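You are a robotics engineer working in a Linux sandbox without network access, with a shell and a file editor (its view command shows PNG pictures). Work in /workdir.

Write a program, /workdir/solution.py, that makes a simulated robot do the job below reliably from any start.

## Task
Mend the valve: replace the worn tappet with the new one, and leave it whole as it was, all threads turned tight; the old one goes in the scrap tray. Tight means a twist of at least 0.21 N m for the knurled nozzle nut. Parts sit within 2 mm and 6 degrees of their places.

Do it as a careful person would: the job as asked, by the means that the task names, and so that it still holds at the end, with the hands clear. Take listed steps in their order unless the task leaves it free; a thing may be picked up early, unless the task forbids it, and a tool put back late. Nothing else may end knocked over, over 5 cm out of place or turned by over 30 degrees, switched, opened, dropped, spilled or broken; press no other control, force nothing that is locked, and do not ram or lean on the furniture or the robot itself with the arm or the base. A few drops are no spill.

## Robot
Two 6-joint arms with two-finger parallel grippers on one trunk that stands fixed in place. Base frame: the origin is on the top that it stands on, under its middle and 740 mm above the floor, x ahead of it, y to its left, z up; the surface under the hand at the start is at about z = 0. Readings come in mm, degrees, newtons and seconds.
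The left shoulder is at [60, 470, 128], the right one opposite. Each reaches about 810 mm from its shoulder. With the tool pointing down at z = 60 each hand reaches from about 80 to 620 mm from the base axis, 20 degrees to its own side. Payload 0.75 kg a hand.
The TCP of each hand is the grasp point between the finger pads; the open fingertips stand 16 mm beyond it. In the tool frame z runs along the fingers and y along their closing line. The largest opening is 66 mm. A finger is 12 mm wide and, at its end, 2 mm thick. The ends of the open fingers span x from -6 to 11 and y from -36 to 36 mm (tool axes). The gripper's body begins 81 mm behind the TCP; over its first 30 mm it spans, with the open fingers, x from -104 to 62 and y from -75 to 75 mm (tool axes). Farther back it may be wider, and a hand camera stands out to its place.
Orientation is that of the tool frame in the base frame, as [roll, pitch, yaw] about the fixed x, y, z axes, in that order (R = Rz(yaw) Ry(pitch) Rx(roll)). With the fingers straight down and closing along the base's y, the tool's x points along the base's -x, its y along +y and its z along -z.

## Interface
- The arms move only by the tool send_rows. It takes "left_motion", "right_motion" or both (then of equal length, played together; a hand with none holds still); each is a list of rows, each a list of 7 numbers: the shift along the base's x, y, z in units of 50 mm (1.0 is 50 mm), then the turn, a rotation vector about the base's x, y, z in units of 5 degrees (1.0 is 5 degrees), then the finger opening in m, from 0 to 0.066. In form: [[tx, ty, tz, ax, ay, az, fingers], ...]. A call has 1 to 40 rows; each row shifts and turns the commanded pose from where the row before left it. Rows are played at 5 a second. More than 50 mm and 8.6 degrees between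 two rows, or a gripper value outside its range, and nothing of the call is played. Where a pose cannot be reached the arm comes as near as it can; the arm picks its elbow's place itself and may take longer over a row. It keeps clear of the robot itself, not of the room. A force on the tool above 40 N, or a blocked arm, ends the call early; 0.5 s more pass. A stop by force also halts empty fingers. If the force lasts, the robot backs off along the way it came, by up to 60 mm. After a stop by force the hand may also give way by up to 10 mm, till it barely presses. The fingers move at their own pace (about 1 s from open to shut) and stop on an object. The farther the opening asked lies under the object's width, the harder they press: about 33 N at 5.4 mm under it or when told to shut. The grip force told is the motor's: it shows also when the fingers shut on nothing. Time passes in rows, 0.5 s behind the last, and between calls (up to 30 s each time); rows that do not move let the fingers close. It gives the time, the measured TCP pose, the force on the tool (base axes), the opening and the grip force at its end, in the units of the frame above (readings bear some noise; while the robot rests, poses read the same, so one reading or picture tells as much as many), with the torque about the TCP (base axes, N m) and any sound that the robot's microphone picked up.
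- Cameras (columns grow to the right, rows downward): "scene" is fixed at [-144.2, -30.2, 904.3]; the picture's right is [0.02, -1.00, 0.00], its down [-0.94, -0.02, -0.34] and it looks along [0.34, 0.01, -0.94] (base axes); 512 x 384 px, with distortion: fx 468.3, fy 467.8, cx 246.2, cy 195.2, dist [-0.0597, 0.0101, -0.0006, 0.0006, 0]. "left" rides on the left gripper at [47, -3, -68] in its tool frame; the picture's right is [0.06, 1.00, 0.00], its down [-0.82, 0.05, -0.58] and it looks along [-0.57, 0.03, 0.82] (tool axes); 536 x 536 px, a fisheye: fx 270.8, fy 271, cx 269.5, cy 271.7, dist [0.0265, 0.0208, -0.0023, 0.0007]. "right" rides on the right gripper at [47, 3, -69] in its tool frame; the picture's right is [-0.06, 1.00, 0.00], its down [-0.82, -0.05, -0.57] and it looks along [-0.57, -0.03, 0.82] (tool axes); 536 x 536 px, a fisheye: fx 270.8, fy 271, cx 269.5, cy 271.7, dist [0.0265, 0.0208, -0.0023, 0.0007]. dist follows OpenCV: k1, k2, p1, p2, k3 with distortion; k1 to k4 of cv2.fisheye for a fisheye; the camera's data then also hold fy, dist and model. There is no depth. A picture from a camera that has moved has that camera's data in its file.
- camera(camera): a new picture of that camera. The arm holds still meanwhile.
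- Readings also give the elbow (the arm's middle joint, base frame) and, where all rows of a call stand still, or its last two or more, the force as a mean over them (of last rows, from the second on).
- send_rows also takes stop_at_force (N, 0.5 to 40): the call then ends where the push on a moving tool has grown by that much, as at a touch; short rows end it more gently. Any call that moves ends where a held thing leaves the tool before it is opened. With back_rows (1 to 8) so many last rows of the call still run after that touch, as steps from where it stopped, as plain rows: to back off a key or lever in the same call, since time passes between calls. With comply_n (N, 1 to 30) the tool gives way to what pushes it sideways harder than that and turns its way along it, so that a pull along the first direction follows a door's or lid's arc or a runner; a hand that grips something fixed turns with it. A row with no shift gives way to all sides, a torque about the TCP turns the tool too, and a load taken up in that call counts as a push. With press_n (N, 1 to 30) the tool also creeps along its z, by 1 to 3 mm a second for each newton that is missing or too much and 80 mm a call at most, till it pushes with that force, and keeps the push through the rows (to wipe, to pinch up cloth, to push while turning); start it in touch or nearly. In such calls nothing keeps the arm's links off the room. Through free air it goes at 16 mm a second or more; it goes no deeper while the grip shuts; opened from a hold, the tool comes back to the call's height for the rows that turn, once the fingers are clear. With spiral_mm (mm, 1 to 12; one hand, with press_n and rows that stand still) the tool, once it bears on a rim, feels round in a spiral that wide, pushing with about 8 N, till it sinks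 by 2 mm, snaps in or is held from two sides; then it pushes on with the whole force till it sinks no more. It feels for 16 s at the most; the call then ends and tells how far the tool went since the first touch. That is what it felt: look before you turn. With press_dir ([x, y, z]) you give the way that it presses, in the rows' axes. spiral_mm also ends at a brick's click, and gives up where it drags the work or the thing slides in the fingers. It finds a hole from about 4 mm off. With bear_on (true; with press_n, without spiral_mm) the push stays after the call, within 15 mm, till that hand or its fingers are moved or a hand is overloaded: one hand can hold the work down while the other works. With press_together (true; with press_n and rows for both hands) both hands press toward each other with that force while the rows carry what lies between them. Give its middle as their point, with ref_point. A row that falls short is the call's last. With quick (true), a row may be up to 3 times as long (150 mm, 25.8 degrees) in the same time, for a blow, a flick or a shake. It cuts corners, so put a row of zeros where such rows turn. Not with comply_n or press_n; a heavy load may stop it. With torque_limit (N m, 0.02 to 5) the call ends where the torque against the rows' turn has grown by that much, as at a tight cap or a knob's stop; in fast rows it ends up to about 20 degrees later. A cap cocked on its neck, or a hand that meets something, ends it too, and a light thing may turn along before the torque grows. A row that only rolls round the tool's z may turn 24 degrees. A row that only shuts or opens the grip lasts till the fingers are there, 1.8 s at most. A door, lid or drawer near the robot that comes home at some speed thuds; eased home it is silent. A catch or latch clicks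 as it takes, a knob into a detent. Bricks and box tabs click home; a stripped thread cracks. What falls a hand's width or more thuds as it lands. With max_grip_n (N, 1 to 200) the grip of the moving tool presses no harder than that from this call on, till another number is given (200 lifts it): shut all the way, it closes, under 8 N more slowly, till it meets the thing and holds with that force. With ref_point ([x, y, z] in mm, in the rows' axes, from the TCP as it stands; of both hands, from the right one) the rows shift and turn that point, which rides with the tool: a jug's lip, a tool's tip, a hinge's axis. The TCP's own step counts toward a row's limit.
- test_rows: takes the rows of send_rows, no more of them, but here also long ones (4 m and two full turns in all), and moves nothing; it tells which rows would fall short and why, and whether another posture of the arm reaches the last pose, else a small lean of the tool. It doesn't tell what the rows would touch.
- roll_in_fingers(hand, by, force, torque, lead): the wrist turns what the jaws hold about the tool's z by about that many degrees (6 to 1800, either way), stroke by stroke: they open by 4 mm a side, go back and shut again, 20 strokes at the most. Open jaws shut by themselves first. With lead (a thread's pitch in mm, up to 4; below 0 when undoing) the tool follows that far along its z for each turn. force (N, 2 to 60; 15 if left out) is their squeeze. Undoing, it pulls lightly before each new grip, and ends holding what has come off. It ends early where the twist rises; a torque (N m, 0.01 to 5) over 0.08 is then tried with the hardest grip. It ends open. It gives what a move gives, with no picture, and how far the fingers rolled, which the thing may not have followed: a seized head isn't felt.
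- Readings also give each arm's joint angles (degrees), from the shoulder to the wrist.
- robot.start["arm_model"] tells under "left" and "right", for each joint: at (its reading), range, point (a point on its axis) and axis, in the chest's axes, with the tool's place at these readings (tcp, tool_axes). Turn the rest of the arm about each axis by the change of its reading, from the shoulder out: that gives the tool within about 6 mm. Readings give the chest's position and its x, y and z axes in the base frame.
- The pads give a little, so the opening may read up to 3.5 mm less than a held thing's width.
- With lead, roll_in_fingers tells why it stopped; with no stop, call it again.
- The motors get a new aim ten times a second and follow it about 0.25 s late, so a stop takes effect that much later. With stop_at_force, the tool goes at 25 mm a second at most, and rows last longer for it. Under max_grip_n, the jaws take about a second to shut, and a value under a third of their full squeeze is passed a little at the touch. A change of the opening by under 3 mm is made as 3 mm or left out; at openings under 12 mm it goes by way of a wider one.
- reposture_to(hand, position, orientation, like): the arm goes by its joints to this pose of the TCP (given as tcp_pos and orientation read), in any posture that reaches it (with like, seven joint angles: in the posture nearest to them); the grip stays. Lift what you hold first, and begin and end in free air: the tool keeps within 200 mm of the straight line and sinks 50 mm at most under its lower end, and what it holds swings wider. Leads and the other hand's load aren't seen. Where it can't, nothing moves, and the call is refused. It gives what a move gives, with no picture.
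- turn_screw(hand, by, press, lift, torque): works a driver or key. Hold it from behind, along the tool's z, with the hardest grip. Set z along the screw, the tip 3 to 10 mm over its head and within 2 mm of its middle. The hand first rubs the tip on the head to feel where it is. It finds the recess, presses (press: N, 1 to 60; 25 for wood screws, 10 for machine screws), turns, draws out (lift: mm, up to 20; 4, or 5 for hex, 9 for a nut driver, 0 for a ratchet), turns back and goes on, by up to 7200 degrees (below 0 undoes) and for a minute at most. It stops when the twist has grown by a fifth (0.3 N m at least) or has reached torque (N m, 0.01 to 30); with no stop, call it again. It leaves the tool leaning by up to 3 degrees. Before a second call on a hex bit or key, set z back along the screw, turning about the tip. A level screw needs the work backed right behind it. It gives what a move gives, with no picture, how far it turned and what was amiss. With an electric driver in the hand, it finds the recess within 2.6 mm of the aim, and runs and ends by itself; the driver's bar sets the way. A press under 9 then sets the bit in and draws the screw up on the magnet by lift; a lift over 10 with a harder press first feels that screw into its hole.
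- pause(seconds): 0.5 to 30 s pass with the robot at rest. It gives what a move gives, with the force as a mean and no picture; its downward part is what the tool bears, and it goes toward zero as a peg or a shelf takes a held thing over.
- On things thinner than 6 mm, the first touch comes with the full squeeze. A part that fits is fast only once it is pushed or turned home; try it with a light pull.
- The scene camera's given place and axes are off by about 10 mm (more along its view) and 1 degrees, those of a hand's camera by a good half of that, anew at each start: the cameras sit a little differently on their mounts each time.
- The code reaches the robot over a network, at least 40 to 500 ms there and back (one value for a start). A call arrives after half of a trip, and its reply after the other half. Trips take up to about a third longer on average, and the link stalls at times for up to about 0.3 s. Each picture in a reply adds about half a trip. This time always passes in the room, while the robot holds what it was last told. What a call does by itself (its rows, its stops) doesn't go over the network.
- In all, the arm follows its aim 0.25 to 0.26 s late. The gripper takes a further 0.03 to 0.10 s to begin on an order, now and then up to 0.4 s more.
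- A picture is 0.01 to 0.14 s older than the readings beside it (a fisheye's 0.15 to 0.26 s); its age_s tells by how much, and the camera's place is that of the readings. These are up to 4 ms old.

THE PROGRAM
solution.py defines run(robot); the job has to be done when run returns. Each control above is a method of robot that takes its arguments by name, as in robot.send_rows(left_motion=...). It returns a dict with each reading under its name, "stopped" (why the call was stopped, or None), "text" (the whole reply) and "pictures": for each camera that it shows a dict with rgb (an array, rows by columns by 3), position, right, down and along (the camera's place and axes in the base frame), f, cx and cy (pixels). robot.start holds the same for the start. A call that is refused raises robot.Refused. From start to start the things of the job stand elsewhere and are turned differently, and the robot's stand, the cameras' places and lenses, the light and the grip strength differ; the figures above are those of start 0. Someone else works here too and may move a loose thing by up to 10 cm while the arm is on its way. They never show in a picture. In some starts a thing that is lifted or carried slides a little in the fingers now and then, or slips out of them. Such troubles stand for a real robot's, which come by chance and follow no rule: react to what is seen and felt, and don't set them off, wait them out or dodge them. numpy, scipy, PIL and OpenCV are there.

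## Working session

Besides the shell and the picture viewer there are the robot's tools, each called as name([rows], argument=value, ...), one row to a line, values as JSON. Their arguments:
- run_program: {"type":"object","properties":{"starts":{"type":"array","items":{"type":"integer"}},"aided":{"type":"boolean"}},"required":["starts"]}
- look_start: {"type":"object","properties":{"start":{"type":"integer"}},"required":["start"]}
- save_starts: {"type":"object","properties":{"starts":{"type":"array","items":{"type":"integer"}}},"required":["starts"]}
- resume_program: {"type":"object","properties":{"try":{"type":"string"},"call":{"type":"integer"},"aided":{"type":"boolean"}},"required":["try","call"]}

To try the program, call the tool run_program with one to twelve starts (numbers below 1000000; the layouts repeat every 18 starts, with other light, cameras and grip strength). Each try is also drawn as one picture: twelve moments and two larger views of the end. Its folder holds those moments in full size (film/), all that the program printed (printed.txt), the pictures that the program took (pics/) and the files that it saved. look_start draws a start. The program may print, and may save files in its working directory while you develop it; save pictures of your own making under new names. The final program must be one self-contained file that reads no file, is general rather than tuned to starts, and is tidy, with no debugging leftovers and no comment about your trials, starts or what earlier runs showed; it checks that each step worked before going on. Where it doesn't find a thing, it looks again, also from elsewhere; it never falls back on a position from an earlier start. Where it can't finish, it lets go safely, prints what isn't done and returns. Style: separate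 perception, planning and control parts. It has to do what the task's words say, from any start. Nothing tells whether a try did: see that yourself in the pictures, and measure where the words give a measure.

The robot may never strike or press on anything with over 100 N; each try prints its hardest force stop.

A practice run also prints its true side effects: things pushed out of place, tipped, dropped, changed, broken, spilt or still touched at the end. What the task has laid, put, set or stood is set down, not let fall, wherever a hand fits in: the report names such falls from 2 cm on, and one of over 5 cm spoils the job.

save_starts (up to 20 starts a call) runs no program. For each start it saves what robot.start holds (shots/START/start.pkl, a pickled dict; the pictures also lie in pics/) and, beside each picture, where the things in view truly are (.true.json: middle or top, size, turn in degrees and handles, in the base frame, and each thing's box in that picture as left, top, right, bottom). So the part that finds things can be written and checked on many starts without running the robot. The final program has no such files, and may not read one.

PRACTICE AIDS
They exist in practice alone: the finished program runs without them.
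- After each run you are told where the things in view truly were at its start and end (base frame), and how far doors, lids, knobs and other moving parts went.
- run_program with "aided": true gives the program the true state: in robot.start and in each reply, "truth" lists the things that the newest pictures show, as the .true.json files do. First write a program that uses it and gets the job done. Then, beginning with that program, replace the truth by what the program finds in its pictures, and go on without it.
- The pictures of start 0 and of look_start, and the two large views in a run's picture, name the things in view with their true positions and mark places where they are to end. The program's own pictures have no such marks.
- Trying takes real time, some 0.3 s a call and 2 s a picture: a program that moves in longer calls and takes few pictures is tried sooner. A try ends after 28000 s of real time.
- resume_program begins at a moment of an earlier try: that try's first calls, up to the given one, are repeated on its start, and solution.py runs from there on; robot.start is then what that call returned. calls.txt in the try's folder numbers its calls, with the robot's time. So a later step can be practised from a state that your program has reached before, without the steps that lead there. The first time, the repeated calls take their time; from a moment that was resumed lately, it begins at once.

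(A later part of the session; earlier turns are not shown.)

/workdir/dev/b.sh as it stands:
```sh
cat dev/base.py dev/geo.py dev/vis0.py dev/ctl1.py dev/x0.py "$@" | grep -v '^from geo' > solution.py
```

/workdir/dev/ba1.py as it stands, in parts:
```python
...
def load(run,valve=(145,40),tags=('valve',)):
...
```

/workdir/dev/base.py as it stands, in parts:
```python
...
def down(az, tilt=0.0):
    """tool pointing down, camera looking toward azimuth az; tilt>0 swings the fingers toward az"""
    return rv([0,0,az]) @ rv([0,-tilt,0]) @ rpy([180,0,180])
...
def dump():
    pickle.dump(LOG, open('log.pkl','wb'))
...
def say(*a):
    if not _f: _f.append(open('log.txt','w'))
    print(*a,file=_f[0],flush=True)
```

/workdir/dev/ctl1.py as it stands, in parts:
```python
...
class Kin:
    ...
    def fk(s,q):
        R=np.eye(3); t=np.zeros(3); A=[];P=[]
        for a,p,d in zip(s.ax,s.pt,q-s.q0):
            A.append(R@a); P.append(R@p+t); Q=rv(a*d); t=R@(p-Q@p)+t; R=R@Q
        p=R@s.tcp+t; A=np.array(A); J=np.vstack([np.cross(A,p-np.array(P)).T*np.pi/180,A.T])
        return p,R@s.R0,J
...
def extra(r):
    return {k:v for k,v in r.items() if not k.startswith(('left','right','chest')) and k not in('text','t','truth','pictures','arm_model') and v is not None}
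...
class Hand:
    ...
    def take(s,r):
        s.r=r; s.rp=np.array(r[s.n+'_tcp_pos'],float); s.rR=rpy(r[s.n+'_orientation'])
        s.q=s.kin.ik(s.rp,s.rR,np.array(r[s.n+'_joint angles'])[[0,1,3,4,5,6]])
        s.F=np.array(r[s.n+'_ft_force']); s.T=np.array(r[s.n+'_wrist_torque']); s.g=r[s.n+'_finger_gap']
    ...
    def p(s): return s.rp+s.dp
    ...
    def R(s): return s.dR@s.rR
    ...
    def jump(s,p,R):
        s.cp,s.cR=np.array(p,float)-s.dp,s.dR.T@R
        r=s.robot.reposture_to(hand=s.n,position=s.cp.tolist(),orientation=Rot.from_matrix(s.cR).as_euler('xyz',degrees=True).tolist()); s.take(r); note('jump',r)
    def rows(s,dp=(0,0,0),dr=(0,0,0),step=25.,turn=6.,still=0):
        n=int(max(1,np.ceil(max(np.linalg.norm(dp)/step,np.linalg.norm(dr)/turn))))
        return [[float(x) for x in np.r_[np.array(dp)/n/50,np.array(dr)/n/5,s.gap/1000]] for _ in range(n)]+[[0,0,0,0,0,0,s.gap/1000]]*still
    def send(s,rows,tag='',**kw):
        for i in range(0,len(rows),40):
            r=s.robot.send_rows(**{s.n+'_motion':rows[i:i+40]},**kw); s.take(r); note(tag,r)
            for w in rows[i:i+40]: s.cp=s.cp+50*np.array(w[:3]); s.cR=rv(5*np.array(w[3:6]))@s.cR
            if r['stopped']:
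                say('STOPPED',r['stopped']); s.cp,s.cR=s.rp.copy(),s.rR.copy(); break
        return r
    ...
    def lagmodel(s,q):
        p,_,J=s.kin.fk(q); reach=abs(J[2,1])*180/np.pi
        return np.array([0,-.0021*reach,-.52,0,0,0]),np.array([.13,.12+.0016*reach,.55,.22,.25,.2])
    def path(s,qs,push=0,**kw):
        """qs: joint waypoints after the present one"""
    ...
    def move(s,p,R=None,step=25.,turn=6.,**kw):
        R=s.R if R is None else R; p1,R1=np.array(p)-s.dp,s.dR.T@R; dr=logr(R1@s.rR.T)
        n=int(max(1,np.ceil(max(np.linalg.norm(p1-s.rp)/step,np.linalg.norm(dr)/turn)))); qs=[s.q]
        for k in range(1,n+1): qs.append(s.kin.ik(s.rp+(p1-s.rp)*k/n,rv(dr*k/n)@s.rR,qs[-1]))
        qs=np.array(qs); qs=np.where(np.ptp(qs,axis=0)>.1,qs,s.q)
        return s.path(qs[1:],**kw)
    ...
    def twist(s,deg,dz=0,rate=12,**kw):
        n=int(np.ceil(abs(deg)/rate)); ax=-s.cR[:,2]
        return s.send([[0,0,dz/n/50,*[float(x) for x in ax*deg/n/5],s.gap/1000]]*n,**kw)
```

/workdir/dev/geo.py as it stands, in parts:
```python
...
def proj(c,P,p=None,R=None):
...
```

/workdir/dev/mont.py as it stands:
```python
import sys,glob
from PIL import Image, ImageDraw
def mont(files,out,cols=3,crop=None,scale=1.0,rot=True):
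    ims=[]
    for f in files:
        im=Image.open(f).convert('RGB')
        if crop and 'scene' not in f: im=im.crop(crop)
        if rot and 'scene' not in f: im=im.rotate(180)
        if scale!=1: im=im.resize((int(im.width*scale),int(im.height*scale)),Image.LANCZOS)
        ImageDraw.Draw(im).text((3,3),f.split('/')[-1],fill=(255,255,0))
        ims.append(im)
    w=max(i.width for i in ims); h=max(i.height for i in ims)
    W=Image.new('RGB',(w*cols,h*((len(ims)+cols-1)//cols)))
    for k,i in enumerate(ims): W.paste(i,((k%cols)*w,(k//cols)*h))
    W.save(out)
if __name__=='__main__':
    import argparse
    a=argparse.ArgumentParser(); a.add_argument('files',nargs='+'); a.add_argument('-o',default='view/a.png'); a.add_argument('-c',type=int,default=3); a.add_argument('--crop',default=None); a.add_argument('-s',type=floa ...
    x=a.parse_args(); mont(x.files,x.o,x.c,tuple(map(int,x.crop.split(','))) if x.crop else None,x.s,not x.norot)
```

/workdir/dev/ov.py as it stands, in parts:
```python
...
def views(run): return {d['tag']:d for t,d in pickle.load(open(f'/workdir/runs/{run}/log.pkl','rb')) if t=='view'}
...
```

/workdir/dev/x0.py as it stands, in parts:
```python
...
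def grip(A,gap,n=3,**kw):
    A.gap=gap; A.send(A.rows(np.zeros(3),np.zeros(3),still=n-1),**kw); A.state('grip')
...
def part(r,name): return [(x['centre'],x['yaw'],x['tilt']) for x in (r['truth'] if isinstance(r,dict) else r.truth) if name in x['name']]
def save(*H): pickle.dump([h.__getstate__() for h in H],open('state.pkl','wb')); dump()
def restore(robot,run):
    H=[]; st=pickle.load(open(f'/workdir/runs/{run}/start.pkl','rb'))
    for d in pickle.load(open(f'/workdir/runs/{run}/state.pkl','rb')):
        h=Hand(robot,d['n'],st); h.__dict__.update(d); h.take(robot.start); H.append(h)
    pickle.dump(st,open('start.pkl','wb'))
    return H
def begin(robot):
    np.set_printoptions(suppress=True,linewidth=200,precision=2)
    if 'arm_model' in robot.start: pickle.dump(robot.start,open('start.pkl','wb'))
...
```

resume_program(try="017_start0", call=388, aided=true)

```text
start 0: the program ran to its end; ended at 586 s after 81 calls; force stops 0; side effects: valve nut is still touched; picture: runs/018_start0/film.png
truly, at the start (base frame, mm): new tappet middle [193.0, 190.0, 24.0], turned 178.0 degrees; brass nozzle cap middle [145.0, 40.0, 109.0], turned -90.0 degrees; knurled nozzle nut middle [145.0, 40.0, 98.0], turned -90.0 degrees; scrap tray top [135.0, -210.0, 4.0], turned -90.0 degrees; leaflet middle [368.0, -22.0, 133.0], turned -87.0 degrees; tappet block middle [135.0, 240.0, 17.0], turned -90.0 degrees; scrap tray middle [135.0, -210.0, 11.0], turned -90.0 degrees; seal kit carton middle [395.0, 500.0, 43.0], turned -94.0 degrees
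truly, at the end (base frame, mm): new tappet middle [193.0, 190.0, 24.0], turned 178.0 degrees; brass nozzle cap middle [145.0, 41.0, 109.0], turned -96.0 degrees; knurled nozzle nut middle [145.0, 40.0, 98.0], turned -47.0 degrees; scrap tray top [135.0, -210.0, 4.0], turned -90.0 degrees; leaflet middle [368.0, -22.0, 133.0], turned -87.0 degrees; tappet block middle [135.0, 240.0, 17.0], turned -90.0 degrees; scrap tray middle [135.0, -210.0, 11.0], turned -90.0 degrees
```

```bash
cd /workdir; cut -c1-230 runs/018_start0/log.txt | grep -v ^grip; tail -n 1 runs/018_start0/calls.txt
```

```text
   145 [145.18  42.17 145.72] [-0.3 -3.   1.9] [([145.0, 41.0, 135.0], -43.0, 2)] [([144.0, 41.0, 109.0], -96.0, 0)]
   138 [145.78  42.47 135.22] [-0.4  5.1 -1.6] [([146.0, 42.0, 125.0], -43.0, 1)] [([144.0, 41.0, 109.0], -96.0, 0)]
   132 [144.68  41.87 131.12] [ 0.3 -9.1 -0.3] [([145.0, 41.0, 121.0], -43.0, 1)] [([144.0, 41.0, 109.0], -96.0, 0)]
   126 [145.28  42.57 126.72] [ 0.8 -6.1  1. ] [([145.0, 42.0, 116.0], -43.0, 2)] [([144.0, 41.0, 109.0], -96.0, 0)]
   121 [145.68  42.87 119.12] [-0.8  2.1  0.2] [([146.0, 42.0, 109.0], -43.0, 1)] [([145.0, 41.0, 109.0], -96.0, 0)]
   117 [145.58  42.57 118.42] [-1.8  6.5  3.3] [([146.0, 42.0, 108.0], -43.0, 1)] [([145.0, 41.0, 109.0], -96.0, 0)]
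   113 [144.98  41.07 114.02] [ 1.  -4.4  9.3] [([145.0, 40.0, 104.0], -43.0, 0)] [([145.0, 41.0, 109.0], -96.0, 0)]
   110 [144.98  41.17 113.92] [ 0.  -4.2  9.9] [([145.0, 40.0, 104.0], -43.0, 0)] [([145.0, 41.0, 109.0], -96.0, 0)]
turned t=469.9 p [144.9  39.8 113.1] tilt [ 0.9 -0.3] az -84 lag [ 1.1  2.6 -1.1] F [ 0.4 -7.3  8.7] T [0.08 0.29 0.1 ] gap 32.0 33.4 
[([145.0, 40.0, 103.0], 152.0, 0)]
turned t=484.3 p [145.2  39.8 113.6] tilt [-0.1 -0.7] az -84 lag [-0.3 -0.9  6.9] F [ 1.1 -4.5  0.6] T [0.12 0.23 0.01] gap 30.9 32.7 
[([145.0, 40.0, 102.0], -11.0, 0)]
turned t=498.7 p [145.1  39.6 112.5] tilt [-0.3 -0.3] az -85 lag [-0.6 -0.8  5.7] F [ 0.8 -3.9 -0.1] T [ 0.23 -0.23  0.03] gap 32.0 33.2 
[([145.0, 40.0, 102.0], -176.0, 0)]
turned t=513.1 p [145.2  39.3 111.4] tilt [-0.4  0. ] az -84 lag [-0.2 -0.5  5.4] F [-0.3 -6.5  1.5] T [ 0.06 -0.31  0.04] gap 30.9 32.7 
[([145.0, 40.0, 101.0], 21.0, 0)]
turned t=527.8 p [145.3  39.5 112.8] tilt [-0.8 -0.2] az -85 lag [-1.7 -0.6  4.1] F [-0.1 -2.7 -0.8] T [ 0.1  -0.32 -0.01] gap 32.0 33.0 
[([145.0, 40.0, 100.0], -144.0, 0)]
turned t=542.4 p [145.3  38.6 111.8] tilt [-0.8 -0.4] az -84 lag [-1.1  0.5  4.8] F [ 1.3 -7.3  1.4] T [ 0.05 -0.03  0.04] gap 30.9 32.9 
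[([145.0, 40.0, 100.0], 52.0, 0)]
turned t=556.9 p [145.3  38.6 111.1] tilt [ 0.1 -0.2] az -85 lag [-0.6  1.1 -2.3] F [ 1.  -4.2  0.2] T [-0.12 -0.24  0.02] gap 32.0 33.0 
[([145.0, 40.0, 99.0], -113.0, 0)]
turned t=571.3 p [145.1  37.7 108.8] tilt [0.4 0.1] az -84 lag [ 0.6  3.1 -1.9] F [ 0.3 -7.7  0.8] T [-0.32 -0.19  0.01] gap 30.9 32.9 
[([145.0, 40.0, 98.0], 82.0, 0)]
STOPPED stopped in row 19 (left hand): the torque grew by the amount asked; the commanded pose is now the measured one
turned t=585.7 p [144.7  40.9 108.7] tilt [-0.1  0.9] az -63 lag [0. 0. 0.] F [ 0.2  4.4 -4.7] T [-0.16 -0.06 -0.31] gap 30.9 33.4 {'stopped': 'stopped in row 19 (left hand): the torque grew by the amount asked; the commanded pose
[([145.0, 40.0, 98.0], -47.0, 0)]
469 585.7 s send_rows
```

```bash
cd /workdir; tail -n 4 runs/018_start0/calls.txt; cat > dev/e17.py <<'E'
def run(robot):
    begin(robot); L,=restore(robot,'018_start0'); V=np.array([145.,40]); R=down(80); T=(.4,.4,1.5,.7,.7,2)
    az=lambda:np.degrees(np.arctan2(-L.R[1,0],-L.R[0,0]))
    b,w=L.lagmodel(L.q); L.cp,L.cR,_=L.kin.fk(L.q+b); L.gap=0
    try:
        r=L.twist(-90,-.4,rate=8)
        for i in range(34):
            r=L.send(L.rows(dr=L.cR[:,2]*2,still=2)); say(i*2,round(az(),1),(L.qc-L.q)[5].round(2),L.T[2],L.g,part(r,'nut')[0][1],extra(r) or '')
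    finally: save(L)
E
sh dev/b.sh dev/e17.py
```

```text
466 578.6 s send_rows
467 579.5 s send_rows
468 580.9 s send_rows
469 585.7 s send_rows
```

resume_program(try="018_start0", call=468, aided=true)

```text
start 0: the program ran to its end; ended at 629 s after 35 calls; force stops 0; side effects: valve nut is still touched; picture: runs/019_start0/film.png
truly, at the start (base frame, mm): new tappet middle [193.0, 190.0, 24.0], turned 178.0 degrees; brass nozzle cap middle [145.0, 40.0, 109.0], turned -90.0 degrees; knurled nozzle nut middle [145.0, 40.0, 98.0], turned -90.0 degrees; scrap tray top [135.0, -210.0, 4.0], turned -90.0 degrees; leaflet middle [368.0, -22.0, 133.0], turned -87.0 degrees; tappet block middle [135.0, 240.0, 17.0], turned -90.0 degrees; scrap tray middle [135.0, -210.0, 11.0], turned -90.0 degrees; seal kit carton middle [395.0, 500.0, 43.0], turned -94.0 degrees
truly, at the end (base frame, mm): new tappet middle [193.0, 190.0, 24.0], turned 178.0 degrees; brass nozzle cap middle [145.0, 41.0, 109.0], turned -97.0 degrees; knurled nozzle nut middle [145.0, 40.0, 98.0], turned -51.0 degrees; scrap tray top [135.0, -210.0, 4.0], turned -90.0 degrees; leaflet middle [368.0, -22.0, 133.0], turned -87.0 degrees; tappet block middle [135.0, 240.0, 17.0], turned -90.0 degrees; scrap tray middle [135.0, -210.0, 11.0], turned -90.0 degrees
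```

```bash
cd /workdir; cut -c1-230 runs/019_start0/log.txt | grep -v ^grip
```

```text
0 -10.5 -1.3 0.09 32.0 -8.0 
2 -12.9 -0.85 0.04 32.0 -10.0 
4 -14.8 -1.03 0.03 32.0 -12.0 
6 -16.8 -0.99 0.05 32.0 -14.0 
8 -18.8 -1.02 0.07 32.0 -16.0 
10 -20.7 -1.09 0.05 32.0 -18.0 
12 -22.7 -1.12 0.04 32.0 -20.0 
14 -24.6 -1.21 0.08 32.0 -22.0 
16 -27.0 -0.86 0.07 32.0 -25.0 
18 -28.7 -1.2 0.08 32.0 -26.0 
20 -30.7 -1.19 0.04 32.0 -28.0 
22 -32.8 -1.02 0.04 32.0 -30.0 
24 -34.9 -0.96 0.09 32.0 -33.0 
26 -36.7 -1.16 0.06 32.0 -34.0 
28 -38.8 -1.06 0.14 32.0 -37.0 
30 -40.5 -1.42 0.13 32.0 -38.0 
32 -42.3 -1.56 0.17 32.0 -40.0 
34 -44.1 -1.77 0.24 32.0 -42.0 
36 -46.0 -1.82 0.24 32.0 -43.0 
38 -48.0 -1.84 0.21 32.0 -43.0 
40 -50.2 -1.83 0.17 31.6 -43.0 
42 -52.5 -1.54 0.11 31.6 -43.0 
44 -54.8 -1.22 0.09 31.3 -43.0 
46 -56.5 -1.55 0.14 30.9 -43.0 
48 -57.8 -2.1 0.26 30.9 -44.0 
50 -59.6 -2.34 0.32 30.9 -45.0 
52 -61.1 -2.85 0.38 30.9 -46.0 
54 -62.9 -3.07 0.45 30.9 -47.0 
56 -64.7 -3.25 0.43 30.9 -48.0 
58 -66.5 -3.5 0.48 30.9 -49.0 
60 -68.4 -3.48 0.49 30.9 -50.0 
62 -69.9 -3.97 0.58 30.9 -50.0 
64 -72.1 -3.73 0.61 31.3 -51.0 
66 -74.0 -3.88 0.58 31.3 -51.0 
```

```bash
cd /workdir; tail -n 1 runs/019_start0/calls.txt; cat > dev/e18.py <<'E'
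def run(robot):
    begin(robot); L,=restore(robot,'019_start0'); V=np.array([145.,40]); R=down(80); T=(.4,.4,1.5,.7,.7,2)
    az=lambda:np.degrees(np.arctan2(-L.R[1,0],-L.R[0,0]))
    try:
        for i in range(10):
            r=L.send(L.rows(dr=L.cR[:,2]*5,still=2)); say(i*2,round(az(),1),(L.qc-L.q)[5].round(2),L.T[2],L.g,part(r,'nut')[0][1],extra(r) or '')
        grip(L,45); say(part(L.r,'nut')); L.take(robot.pause(seconds=5)); say(part(L.r,'nut')); grip(L,0)
        for i in range(14):
            r=L.send(L.rows(dr=-L.cR[:,2]*3,still=2)); say(i*2,round(az(),1),(L.qc-L.q)[5].round(2),L.T[2],L.g,part(r,'nut')[0][1],extra(r) or '')
    finally: save(L)
E
sh dev/b.sh dev/e18.py
```

```text
503 629.1 s send_rows
```

resume_program(try="019_start0", call=503, aided=true)

```text
start 0: the program ran to its end; ended at 670 s after 27 calls; force stops 0; side effects: valve nut is still touched; picture: runs/020_start0/film.png
truly, at the start (base frame, mm): new tappet middle [193.0, 190.0, 24.0], turned 178.0 degrees; brass nozzle cap middle [145.0, 40.0, 109.0], turned -90.0 degrees; knurled nozzle nut middle [145.0, 40.0, 98.0], turned -90.0 degrees; scrap tray top [135.0, -210.0, 4.0], turned -90.0 degrees; leaflet middle [368.0, -22.0, 133.0], turned -87.0 degrees; tappet block middle [135.0, 240.0, 17.0], turned -90.0 degrees; scrap tray middle [135.0, -210.0, 11.0], turned -90.0 degrees; seal kit carton middle [395.0, 500.0, 43.0], turned -94.0 degrees
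truly, at the end (base frame, mm): new tappet middle [193.0, 190.0, 24.0], turned 178.0 degrees; brass nozzle cap middle [145.0, 41.0, 109.0], turned -97.0 degrees; knurled nozzle nut middle [145.0, 40.0, 98.0], turned -36.0 degrees; scrap tray top [135.0, -210.0, 4.0], turned -90.0 degrees; leaflet middle [368.0, -22.0, 133.0], turned -87.0 degrees; tappet block middle [135.0, 240.0, 17.0], turned -90.0 degrees; scrap tray middle [135.0, -210.0, 11.0], turned -90.0 degrees
```

```bash
cd /workdir; cut -c1-130 runs/020_start0/log.txt | grep -v ^grip
```

```text
0 -79.6 -3.36 0.49 31.6 -51.0 
2 -85.9 -2.05 0.25 30.9 -52.0 
4 -90.1 -2.62 0.39 30.6 -52.0 
6 -94.1 -3.66 0.5 30.6 -52.0 
8 -101.0 -1.59 0.25 30.6 -52.0 
10 -105.4 -2.11 0.28 30.3 -52.0 
12 -111.5 -0.94 0.13 29.6 -52.0 
14 -115.3 -1.98 0.31 29.2 -52.0 
16 -119.5 -2.6 0.39 29.2 -53.0 
18 -123.7 -3.25 0.52 28.9 -53.0 
[([145.0, 40.0, 98.0], -53.0, 0)]
[([145.0, 40.0, 98.0], -53.0, 0)]
0 -126.9 2.37 -0.36 30.9 -53.0 
2 -124.5 2.92 -0.46 30.9 -53.0 
4 -121.5 2.86 -0.46 30.9 -53.0 
6 -117.9 2.2 -0.32 30.9 -53.0 
8 -114.6 1.91 -0.33 30.6 -53.0 
10 -111.2 1.45 -0.26 30.3 -53.0 
12 -108.9 2.15 -0.31 29.9 -52.0 
14 -106.6 2.9 -0.43 29.9 -52.0 
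16 -103.9 3.17 -0.49 29.9 -52.0 
18 -100.8 3.02 -0.49 29.9 -50.0 
20 -97.3 2.48 -0.36 29.9 -47.0 
22 -93.4 1.57 -0.22 29.9 -43.0 
24 -89.8 1.0 -0.15 29.9 -39.0 
26 -86.2 0.35 -0.08 29.9 -36.0 
```

```bash
cd /workdir; python3 - <<'E'
import json,numpy as np,glob
for s in range(18):
    T={}
    for f in glob.glob(f'shots/{s}/pics/*.true.json'):
        for x in json.load(open(f))['things']:
            if 'centre' in x: T[x['name']]=x
    t=np.array(T['new tappet']['centre']) if 'new tappet' in T else None; l=T['leaflet']; a=np.radians(l['yaw']+90); n=np.array([np.cos(a),np.sin(a)]); v=np.array(T['knurled nozzle nut']['centre'])
    d=None if t is None else ((np.array(l['centre'][:2])-t[:2])@n-96).round()
    sc=[x['name'] for x in json.load(open(f'shots/{s}/pics/000_scene.true.json'))['things']]
    print(s,v[:2],None if t is None else t[:2],'leaflet',l['centre'][:2],l['yaw'],'gap',d,'valve gap',((np.array(l['centre'][:2])-v[:2])@n-96).round(),'new tappet' in sc, sorted(set(T)-{'new tappet','leaflet','knurled nozzle nut','brass nozzle cap','scrap tray','tappet block','seal kit carton'}))
E
python3 dev/mont.py shots/{1,2,3,5,6,7,8,9,12,13,14,16}/pics/000_scene.png -s 0.8 -c 4
```

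```text
0 [145.  40.] [193. 190.] leaflet [368.0, -22.0] -87.0 gap 68.0 valve gap 123.0 True []
1 [95. 40.] [ 78. 139.] leaflet [302.0, 70.0] -90.0 gap 128.0 valve gap 111.0 True []
2 [145.  40.] [174. -71.] leaflet [358.0, 95.0] -85.0 gap 102.0 valve gap 121.0 True []
3 [145.  40.] [191. 129.] leaflet [366.0, -30.0] -90.0 gap 79.0 valve gap 125.0 True []
4 [145.  40.] [ 22. 172.] leaflet [322.0, 5.0] -92.0 gap 210.0 valve gap 82.0 True []
5 [145.  40.] [128. 157.] leaflet [349.0, -9.0] -96.0 gap 141.0 valve gap 112.0 True []
6 [95. 40.] [ 37. -91.] leaflet [290.0, 13.0] -89.0 gap 159.0 valve gap 98.0 True []
7 [145.  40.] [ 76. 243.] leaflet [313.0, -16.0] -90.0 gap 141.0 valve gap 72.0 True []
8 [145.  40.] [161. 164.] leaflet [332.0, 75.0] -97.0 gap 85.0 valve gap 85.0 True []
9 [145.  40.] [ 82. 127.] leaflet [329.0, 97.0] -96.0 gap 153.0 valve gap 81.0 True []
10 [145.  40.] [198.  72.] leaflet [347.0, 4.0] -85.0 gap 47.0 valve gap 102.0 True []
11 [145.  40.] [142. 155.] leaflet [367.0, 48.0] -91.0 gap 131.0 valve gap 126.0 True []
12 [145.  40.] [209. 184.] leaflet [349.0, 124.0] -86.0 gap 39.0 valve gap 113.0 True []
13 [145.  40.] [ 30. 261.] leaflet [350.0, -38.0] -85.0 gap 197.0 valve gap 101.0 True []
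14 [145.  40.] [170. 167.] leaflet [348.0, 40.0] -86.0 gap 73.0 valve gap 107.0 True []
15 [145.  40.] [196. 209.] leaflet [372.0, 93.0] -91.0 gap 82.0 valve gap 130.0 True []
16 [145.  40.] [208. -26.] leaflet [347.0, -32.0] -95.0 gap 43.0 valve gap 112.0 True []
17 [145.  40.] [ 163. -117.] leaflet [350.0, 125.0] -92.0 gap 82.0 valve gap 106.0 True []
```

View /workdir/view/a.png

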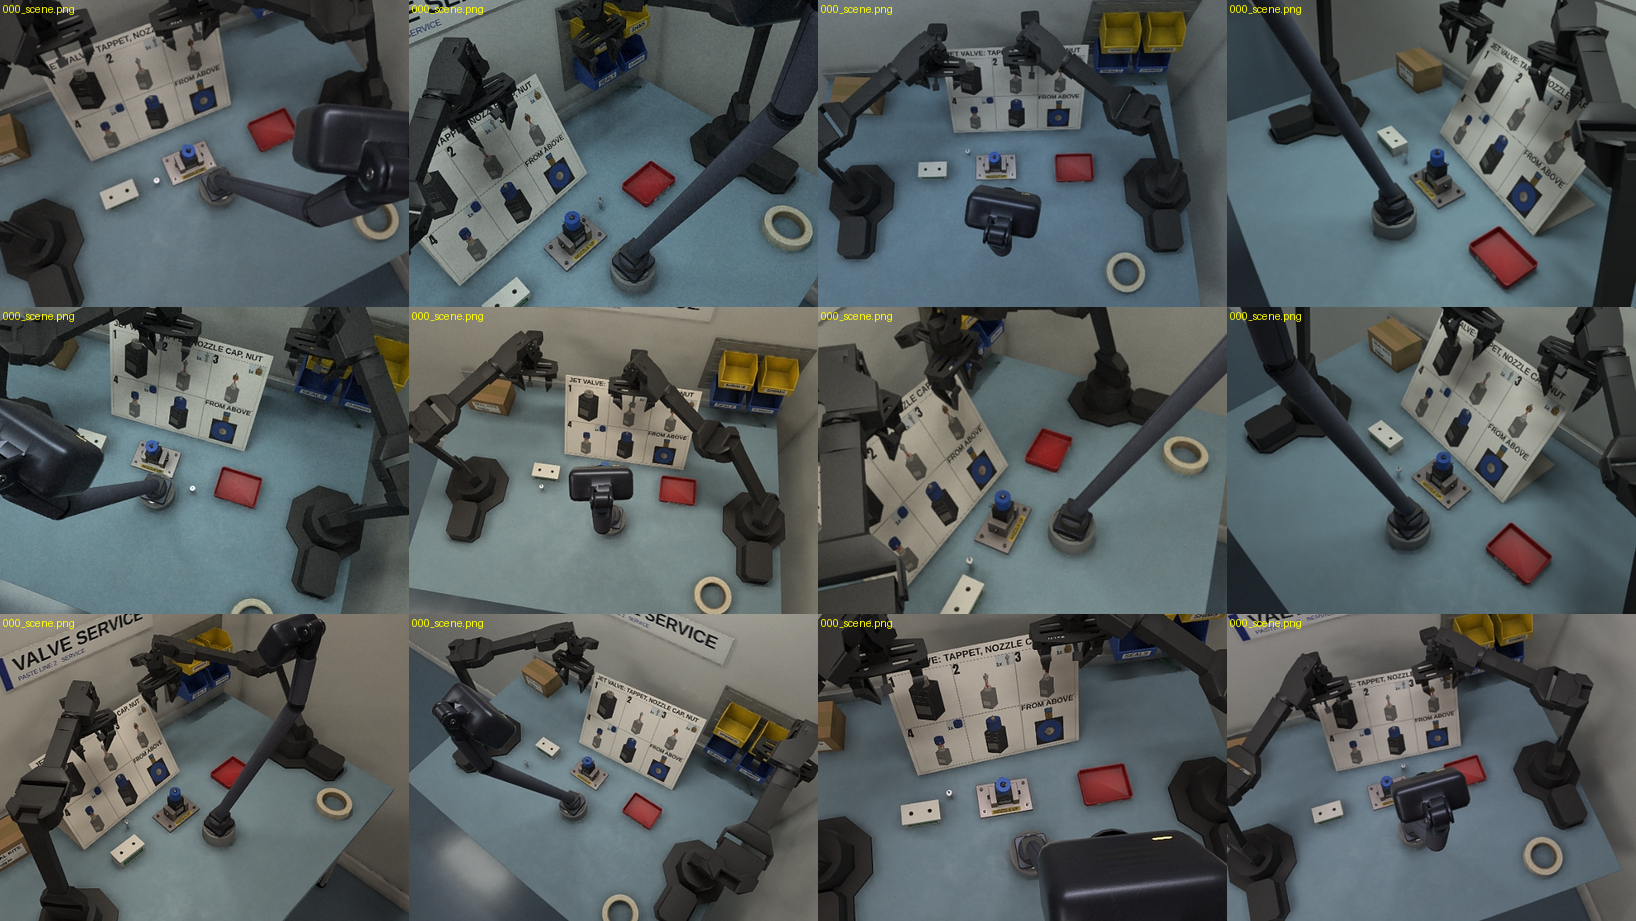

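```bash
cd /workdir; cat > dev/e19.py <<'E'
def run(robot):
    begin(robot); H={n:Hand(robot,n) for n in('left','right')}; D=[]
    T={x['name']:x for x in robot.start['truth'] if 'centre' in x}
    def shot(A,tag):
        r=robot.camera(camera=A.n); T.update({x['name']:x for x in r['truth'] if 'centre' in x})
        D.append(dict(hand=A.n,tag=tag,c=r['pictures'][A.n],q=A.q,rp=A.rp,rR=A.rR,gap=A.g,F=A.F,T=A.T,truth=dict(T))); return r
    for A,s in ((H['left'],1),(H['right'],-1)):
        A.move([*A.p[:2],300]); A.move([200,s*200,300]); A.jump([170,s*190,300],down(0))
    for A,s in ((H['left'],1),(H['right'],-1)):
        A.move([170,s*130,290],down(0)); shot(A,'survey'); grip(A,25); shot(A,'survey25'); grip(A,66)
        V=np.array(T['knurled nozzle nut']['centre'][:2]); 
        A.move([*V,220],down(0)); shot(A,'v220')
        A.move([*V,165],down(-s*60)); shot(A,'v165a')
        A.move([*V,165],down(s*60)); shot(A,'v165b')
        A.move([50,s*190,200],down(-s*60)); A.move([50,s*190,110],down(-s*60)); shot(A,'near')
        A.move([180,s*210,160],down(-s*100)); shot(A,'far')
        A.move([130,s*170,130],down(-s*90,25)); shot(A,'tilt')
        A.move([150,s*170,220],down(-s*90))
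        t=np.array(T['new tappet']['centre'][:2])
        if t[1]*s>0:
            R=down(-s*90 if t[0]>120 else -s*20)
            for z in (170,120,85):
                if z==170: A.move([*t,220],R)
                A.move([*t,z],R); shot(A,'t%d'%z); t=np.array(T['new tappet']['centre'][:2])
            A.move([*A.p[:2],220])
        A.move([170,s*280,290],down(0))
    pickle.dump(D,open('views.pkl','wb'))
E
sh dev/b.sh dev/e19.py
```

```text
(no output)
```

run_program(starts=[1,2,4,7,10,12,16,24], aided=true)

```text
start 1: the program ran to its end; ended at 81 s after 54 calls; force stops 0; side effects: none; picture: runs/021_start1/film.png
truly, at the start (base frame, mm): new tappet middle [78.0, 139.0, 24.0], turned 78.0 degrees; brass nozzle cap middle [95.0, 40.0, 109.0], turned -90.0 degrees; knurled nozzle nut middle [95.0, 40.0, 98.0], turned -90.0 degrees; scrap tray top [85.0, -210.0, 4.0], turned -90.0 degrees; leaflet middle [302.0, 70.0, 133.0], turned -90.0 degrees; scrap tray middle [85.0, -210.0, 11.0], turned -90.0 degrees; tappet block middle [85.0, 240.0, 17.0], turned -90.0 degrees; seal kit carton middle [345.0, 500.0, 43.0], turned -94.0 degrees
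truly, at the end (base frame, mm): new tappet middle [78.0, 139.0, 24.0], turned 78.0 degrees; brass nozzle cap middle [95.0, 40.0, 109.0], turned -90.0 degrees; knurled nozzle nut middle [95.0, 40.0, 98.0], turned -90.0 degrees; scrap tray top [85.0, -210.0, 4.0], turned -90.0 degrees; tappet block middle [85.0, 240.0, 17.0], turned -90.0 degrees; scrap tray middle [85.0, -210.0, 11.0], turned -90.0 degrees; leaflet middle [302.0, 70.0, 133.0], turned -90.0 degrees; seal kit carton middle [345.0, 500.0, 43.0], turned -94.0 degrees

start 2: the program ran to its end; ended at 84 s after 54 calls; force stops 0; side effects: none; picture: runs/021_start2/film.png
truly, at the start (base frame, mm): new tappet middle [174.0, -71.0, 24.0], turned 136.0 degrees; brass nozzle cap middle [145.0, 40.0, 109.0], turned -90.0 degrees; knurled nozzle nut middle [145.0, 40.0, 98.0], turned -90.0 degrees; scrap tray top [135.0, -210.0, 4.0], turned -90.0 degrees; leaflet middle [358.0, 95.0, 133.0], turned -85.0 degrees; scrap tray middle [135.0, -210.0, 11.0], turned -90.0 degrees; tappet block middle [135.0, 240.0, 17.0], turned -90.0 degrees
truly, at the end (base frame, mm): new tappet middle [174.0, -71.0, 24.0], turned 136.0 degrees; brass nozzle cap middle [145.0, 40.0, 109.0], turned -90.0 degrees; knurled nozzle nut middle [145.0, 40.0, 98.0], turned -90.0 degrees; scrap tray top [135.0, -210.0, 4.0], turned -90.0 degrees; tappet block middle [135.0, 240.0, 17.0], turned -90.0 degrees; scrap tray middle [135.0, -210.0, 11.0], turned -90.0 degrees; leaflet middle [358.0, 95.0, 133.0], turned -85.0 degrees; seal kit carton middle [395.0, 500.0, 43.0], turned -94.0 degrees

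start 4: the program ran to its end; ended at 73 s after 54 calls; force stops 0; side effects: none; picture: runs/021_start4/film.png
truly, at the start (base frame, mm): new tappet middle [22.0, 172.0, 24.0], turned 94.0 degrees; brass nozzle cap middle [145.0, 40.0, 109.0], turned -90.0 degrees; knurled nozzle nut middle [145.0, 40.0, 98.0], turned -90.0 degrees; scrap tray top [135.0, -210.0, 4.0], turned -90.0 degrees; leaflet middle [322.0, 5.0, 133.0], turned -92.0 degrees; tappet block middle [135.0, 240.0, 17.0], turned -90.0 degrees; scrap tray middle [135.0, -210.0, 11.0], turned -90.0 degrees; seal kit carton middle [395.0, 500.0, 43.0], turned -94.0 degrees
truly, at the end (base frame, mm): new tappet middle [22.0, 172.0, 24.0], turned 94.0 degrees; brass nozzle cap middle [145.0, 40.0, 109.0], turned -90.0 degrees; knurled nozzle nut middle [145.0, 40.0, 98.0], turned -90.0 degrees; scrap tray top [135.0, -210.0, 4.0], turned -90.0 degrees; tappet block middle [135.0, 240.0, 17.0], turned -90.0 degrees; scrap tray middle [135.0, -210.0, 11.0], turned -90.0 degrees; leaflet middle [322.0, 5.0, 133.0], turned -92.0 degrees; seal kit carton middle [395.0, 500.0, 43.0], turned -94.0 degrees

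start 7: the program ran to its end; ended at 92 s after 54 calls; force stops 0; side effects: none; picture: runs/021_start7/film.png
truly, at the start (base frame, mm): new tappet middle [76.0, 243.0, 24.0], turned -32.0 degrees; brass nozzle cap middle [145.0, 40.0, 109.0], turned -90.0 degrees; knurled nozzle nut middle [145.0, 40.0, 98.0], turned -90.0 degrees; scrap tray top [135.0, -210.0, 4.0], turned -90.0 degrees; leaflet middle [313.0, -16.0, 133.0], turned -90.0 degrees; tappet block middle [135.0, 240.0, 17.0], turned -90.0 degrees; seal kit carton middle [395.0, 500.0, 43.0], turned -94.0 degrees; scrap tray middle [135.0, -210.0, 11.0], turned -90.0 degrees
truly, at the end (base frame, mm): new tappet middle [76.0, 243.0, 24.0], turned -32.0 degrees; brass nozzle cap middle [145.0, 40.0, 109.0], turned -90.0 degrees; knurled nozzle nut middle [145.0, 40.0, 98.0], turned -90.0 degrees; scrap tray top [135.0, -210.0, 4.0], turned -90.0 degrees; tappet block middle [135.0, 240.0, 17.0], turned -90.0 degrees; scrap tray middle [135.0, -210.0, 11.0], turned -90.0 degrees; leaflet middle [313.0, -16.0, 133.0], turned -90.0 degrees; seal kit carton middle [395.0, 500.0, 43.0], turned -94.0 degrees

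start 10: the program ran to its end; ended at 78 s after 54 calls; force stops 0; side effects: none; picture: runs/021_start10/film.png
truly, at the start (base frame, mm): new tappet middle [198.0, 72.0, 24.0], turned 40.0 degrees; brass nozzle cap middle [145.0, 40.0, 109.0], turned -90.0 degrees; knurled nozzle nut middle [145.0, 40.0, 98.0], turned -90.0 degrees; scrap tray top [135.0, -210.0, 4.0], turned -90.0 degrees; leaflet middle [347.0, 4.0, 133.0], turned -85.0 degrees; tappet block middle [135.0, 240.0, 17.0], turned -90.0 degrees; scrap tray middle [135.0, -210.0, 11.0], turned -90.0 degrees; seal kit carton middle [395.0, 500.0, 43.0], turned -94.0 degrees
truly, at the end (base frame, mm): new tappet middle [198.0, 72.0, 24.0], turned 40.0 degrees; brass nozzle cap middle [145.0, 40.0, 109.0], turned -90.0 degrees; knurled nozzle nut middle [145.0, 40.0, 98.0], turned -90.0 degrees; scrap tray top [135.0, -210.0, 4.0], turned -90.0 degrees; tappet block middle [135.0, 240.0, 17.0], turned -90.0 degrees; scrap tray middle [135.0, -210.0, 11.0], turned -90.0 degrees; leaflet middle [347.0, 4.0, 133.0], turned -85.0 degrees; seal kit carton middle [395.0, 500.0, 43.0], turned -94.0 degrees

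start 12: the program ran to its end; ended at 73 s after 54 calls; force stops 0; side effects: none; picture: runs/021_start12/film.png
truly, at the start (base frame, mm): new tappet middle [209.0, 184.0, 24.0], turned -16.0 degrees; brass nozzle cap middle [145.0, 40.0, 109.0], turned -90.0 degrees; knurled nozzle nut middle [145.0, 40.0, 98.0], turned -90.0 degrees; scrap tray top [135.0, -210.0, 4.0], turned -90.0 degrees; leaflet middle [349.0, 124.0, 133.0], turned -86.0 degrees; tappet block middle [135.0, 240.0, 17.0], turned -90.0 degrees; scrap tray middle [135.0, -210.0, 11.0], turned -90.0 degrees; seal kit carton middle [395.0, 500.0, 43.0], turned -94.0 degrees
truly, at the end (base frame, mm): new tappet middle [209.0, 184.0, 24.0], turned -16.0 degrees; brass nozzle cap middle [145.0, 40.0, 109.0], turned -90.0 degrees; knurled nozzle nut middle [145.0, 40.0, 98.0], turned -90.0 degrees; scrap tray top [135.0, -210.0, 4.0], turned -90.0 degrees; tappet block middle [135.0, 240.0, 17.0], turned -90.0 degrees; scrap tray middle [135.0, -210.0, 11.0], turned -90.0 degrees; leaflet middle [349.0, 124.0, 133.0], turned -86.0 degrees; seal kit carton middle [395.0, 500.0, 43.0], turned -94.0 degrees

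start 16: the program ran to its end; ended at 78 s after 54 calls; force stops 0; side effects: none; picture: runs/021_start16/film.png
truly, at the start (base frame, mm): new tappet middle [208.0, -26.0, 24.0], turned -168.0 degrees; brass nozzle cap middle [145.0, 40.0, 109.0], turned -90.0 degrees; knurled nozzle nut middle [145.0, 40.0, 98.0], turned -90.0 degrees; scrap tray top [135.0, -210.0, 4.0], turned -90.0 degrees; leaflet middle [347.0, -32.0, 133.0], turned -95.0 degrees; scrap tray middle [135.0, -210.0, 11.0], turned -90.0 degrees; tappet block middle [135.0, 240.0, 17.0], turned -90.0 degrees; seal kit carton middle [395.0, 500.0, 43.0], turned -94.0 degrees
truly, at the end (base frame, mm): new tappet middle [208.0, -26.0, 24.0], turned -168.0 degrees; brass nozzle cap middle [145.0, 40.0, 109.0], turned -90.0 degrees; knurled nozzle nut middle [145.0, 40.0, 98.0], turned -90.0 degrees; scrap tray top [135.0, -210.0, 4.0], turned -90.0 degrees; tappet block middle [135.0, 240.0, 17.0], turned -90.0 degrees; scrap tray middle [135.0, -210.0, 11.0], turned -90.0 degrees; leaflet middle [347.0, -32.0, 133.0], turned -95.0 degrees; seal kit carton middle [395.0, 500.0, 43.0], turned -94.0 degrees

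start 24: the program ran to its end; ended at 80 s after 54 calls; force stops 0; side effects: none; picture: runs/021_start24/film.png
truly, at the start (base frame, mm): new tappet middle [37.0, -91.0, 24.0], turned -66.0 degrees; knurled nozzle nut middle [95.0, 40.0, 98.0], turned -90.0 degrees; scrap tray top [85.0, -210.0, 4.0], turned -90.0 degrees; seal kit carton middle [345.0, 500.0, 43.0], turned -94.0 degrees; leaflet middle [290.0, 13.0, 133.0], turned -89.0 degrees; scrap tray middle [85.0, -210.0, 11.0], turned -90.0 degrees; tappet block middle [85.0, 240.0, 17.0], turned -90.0 degrees
truly, at the end (base frame, mm): new tappet middle [37.0, -91.0, 24.0], turned -66.0 degrees; brass nozzle cap middle [95.0, 40.0, 109.0], turned -90.0 degrees; knurled nozzle nut middle [95.0, 40.0, 98.0], turned -90.0 degrees; scrap tray top [85.0, -210.0, 4.0], turned -90.0 degrees; tappet block middle [85.0, 240.0, 17.0], turned -90.0 degrees; scrap tray middle [85.0, -210.0, 11.0], turned -90.0 degrees; leaflet middle [290.0, 13.0, 133.0], turned -89.0 degrees; seal kit carton middle [345.0, 500.0, 43.0], turned -94.0 degrees
```

```bash
cd /workdir; cat > dev/t5.py <<'E'
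import pickle,numpy as np,cv2,glob,sys; sys.path.insert(0,'dev')
from geo import *
T=[]
for st,h in ((1,'left'),(10,'right'),(12,'left')):
    D=pickle.load(open(f'runs/021_start{st}/views.pkl','rb'))
    T.append([d for d in D if d['tag']=='survey' and d['hand']==h][0]['c']['rgb'][::-1,::-1,::-1])
top=np.hstack(T); T=[]
for st in (1,2,4,7,10,12,16,24):
    D=pickle.load(open(f'runs/021_start{st}/views.pkl','rb'))
    d=[d for d in D if d['tag']=='t85'][0]
    uv=proj(d['c'],np.array(d['truth']['new tappet']['centre'])+[0,0,8]).astype(int)
    T.append(cv2.resize(d['c']['rgb'][uv[1]-50:uv[1]+50,uv[0]-50:uv[0]+50][::-1,::-1,::-1],(402,402),interpolation=cv2.INTER_CUBIC))
cv2.imwrite('view/a.png',np.vstack([top,np.hstack(T[:4]),np.hstack(T[4:])]))
E
python3 dev/t5.py
```

```text
(no output)
```

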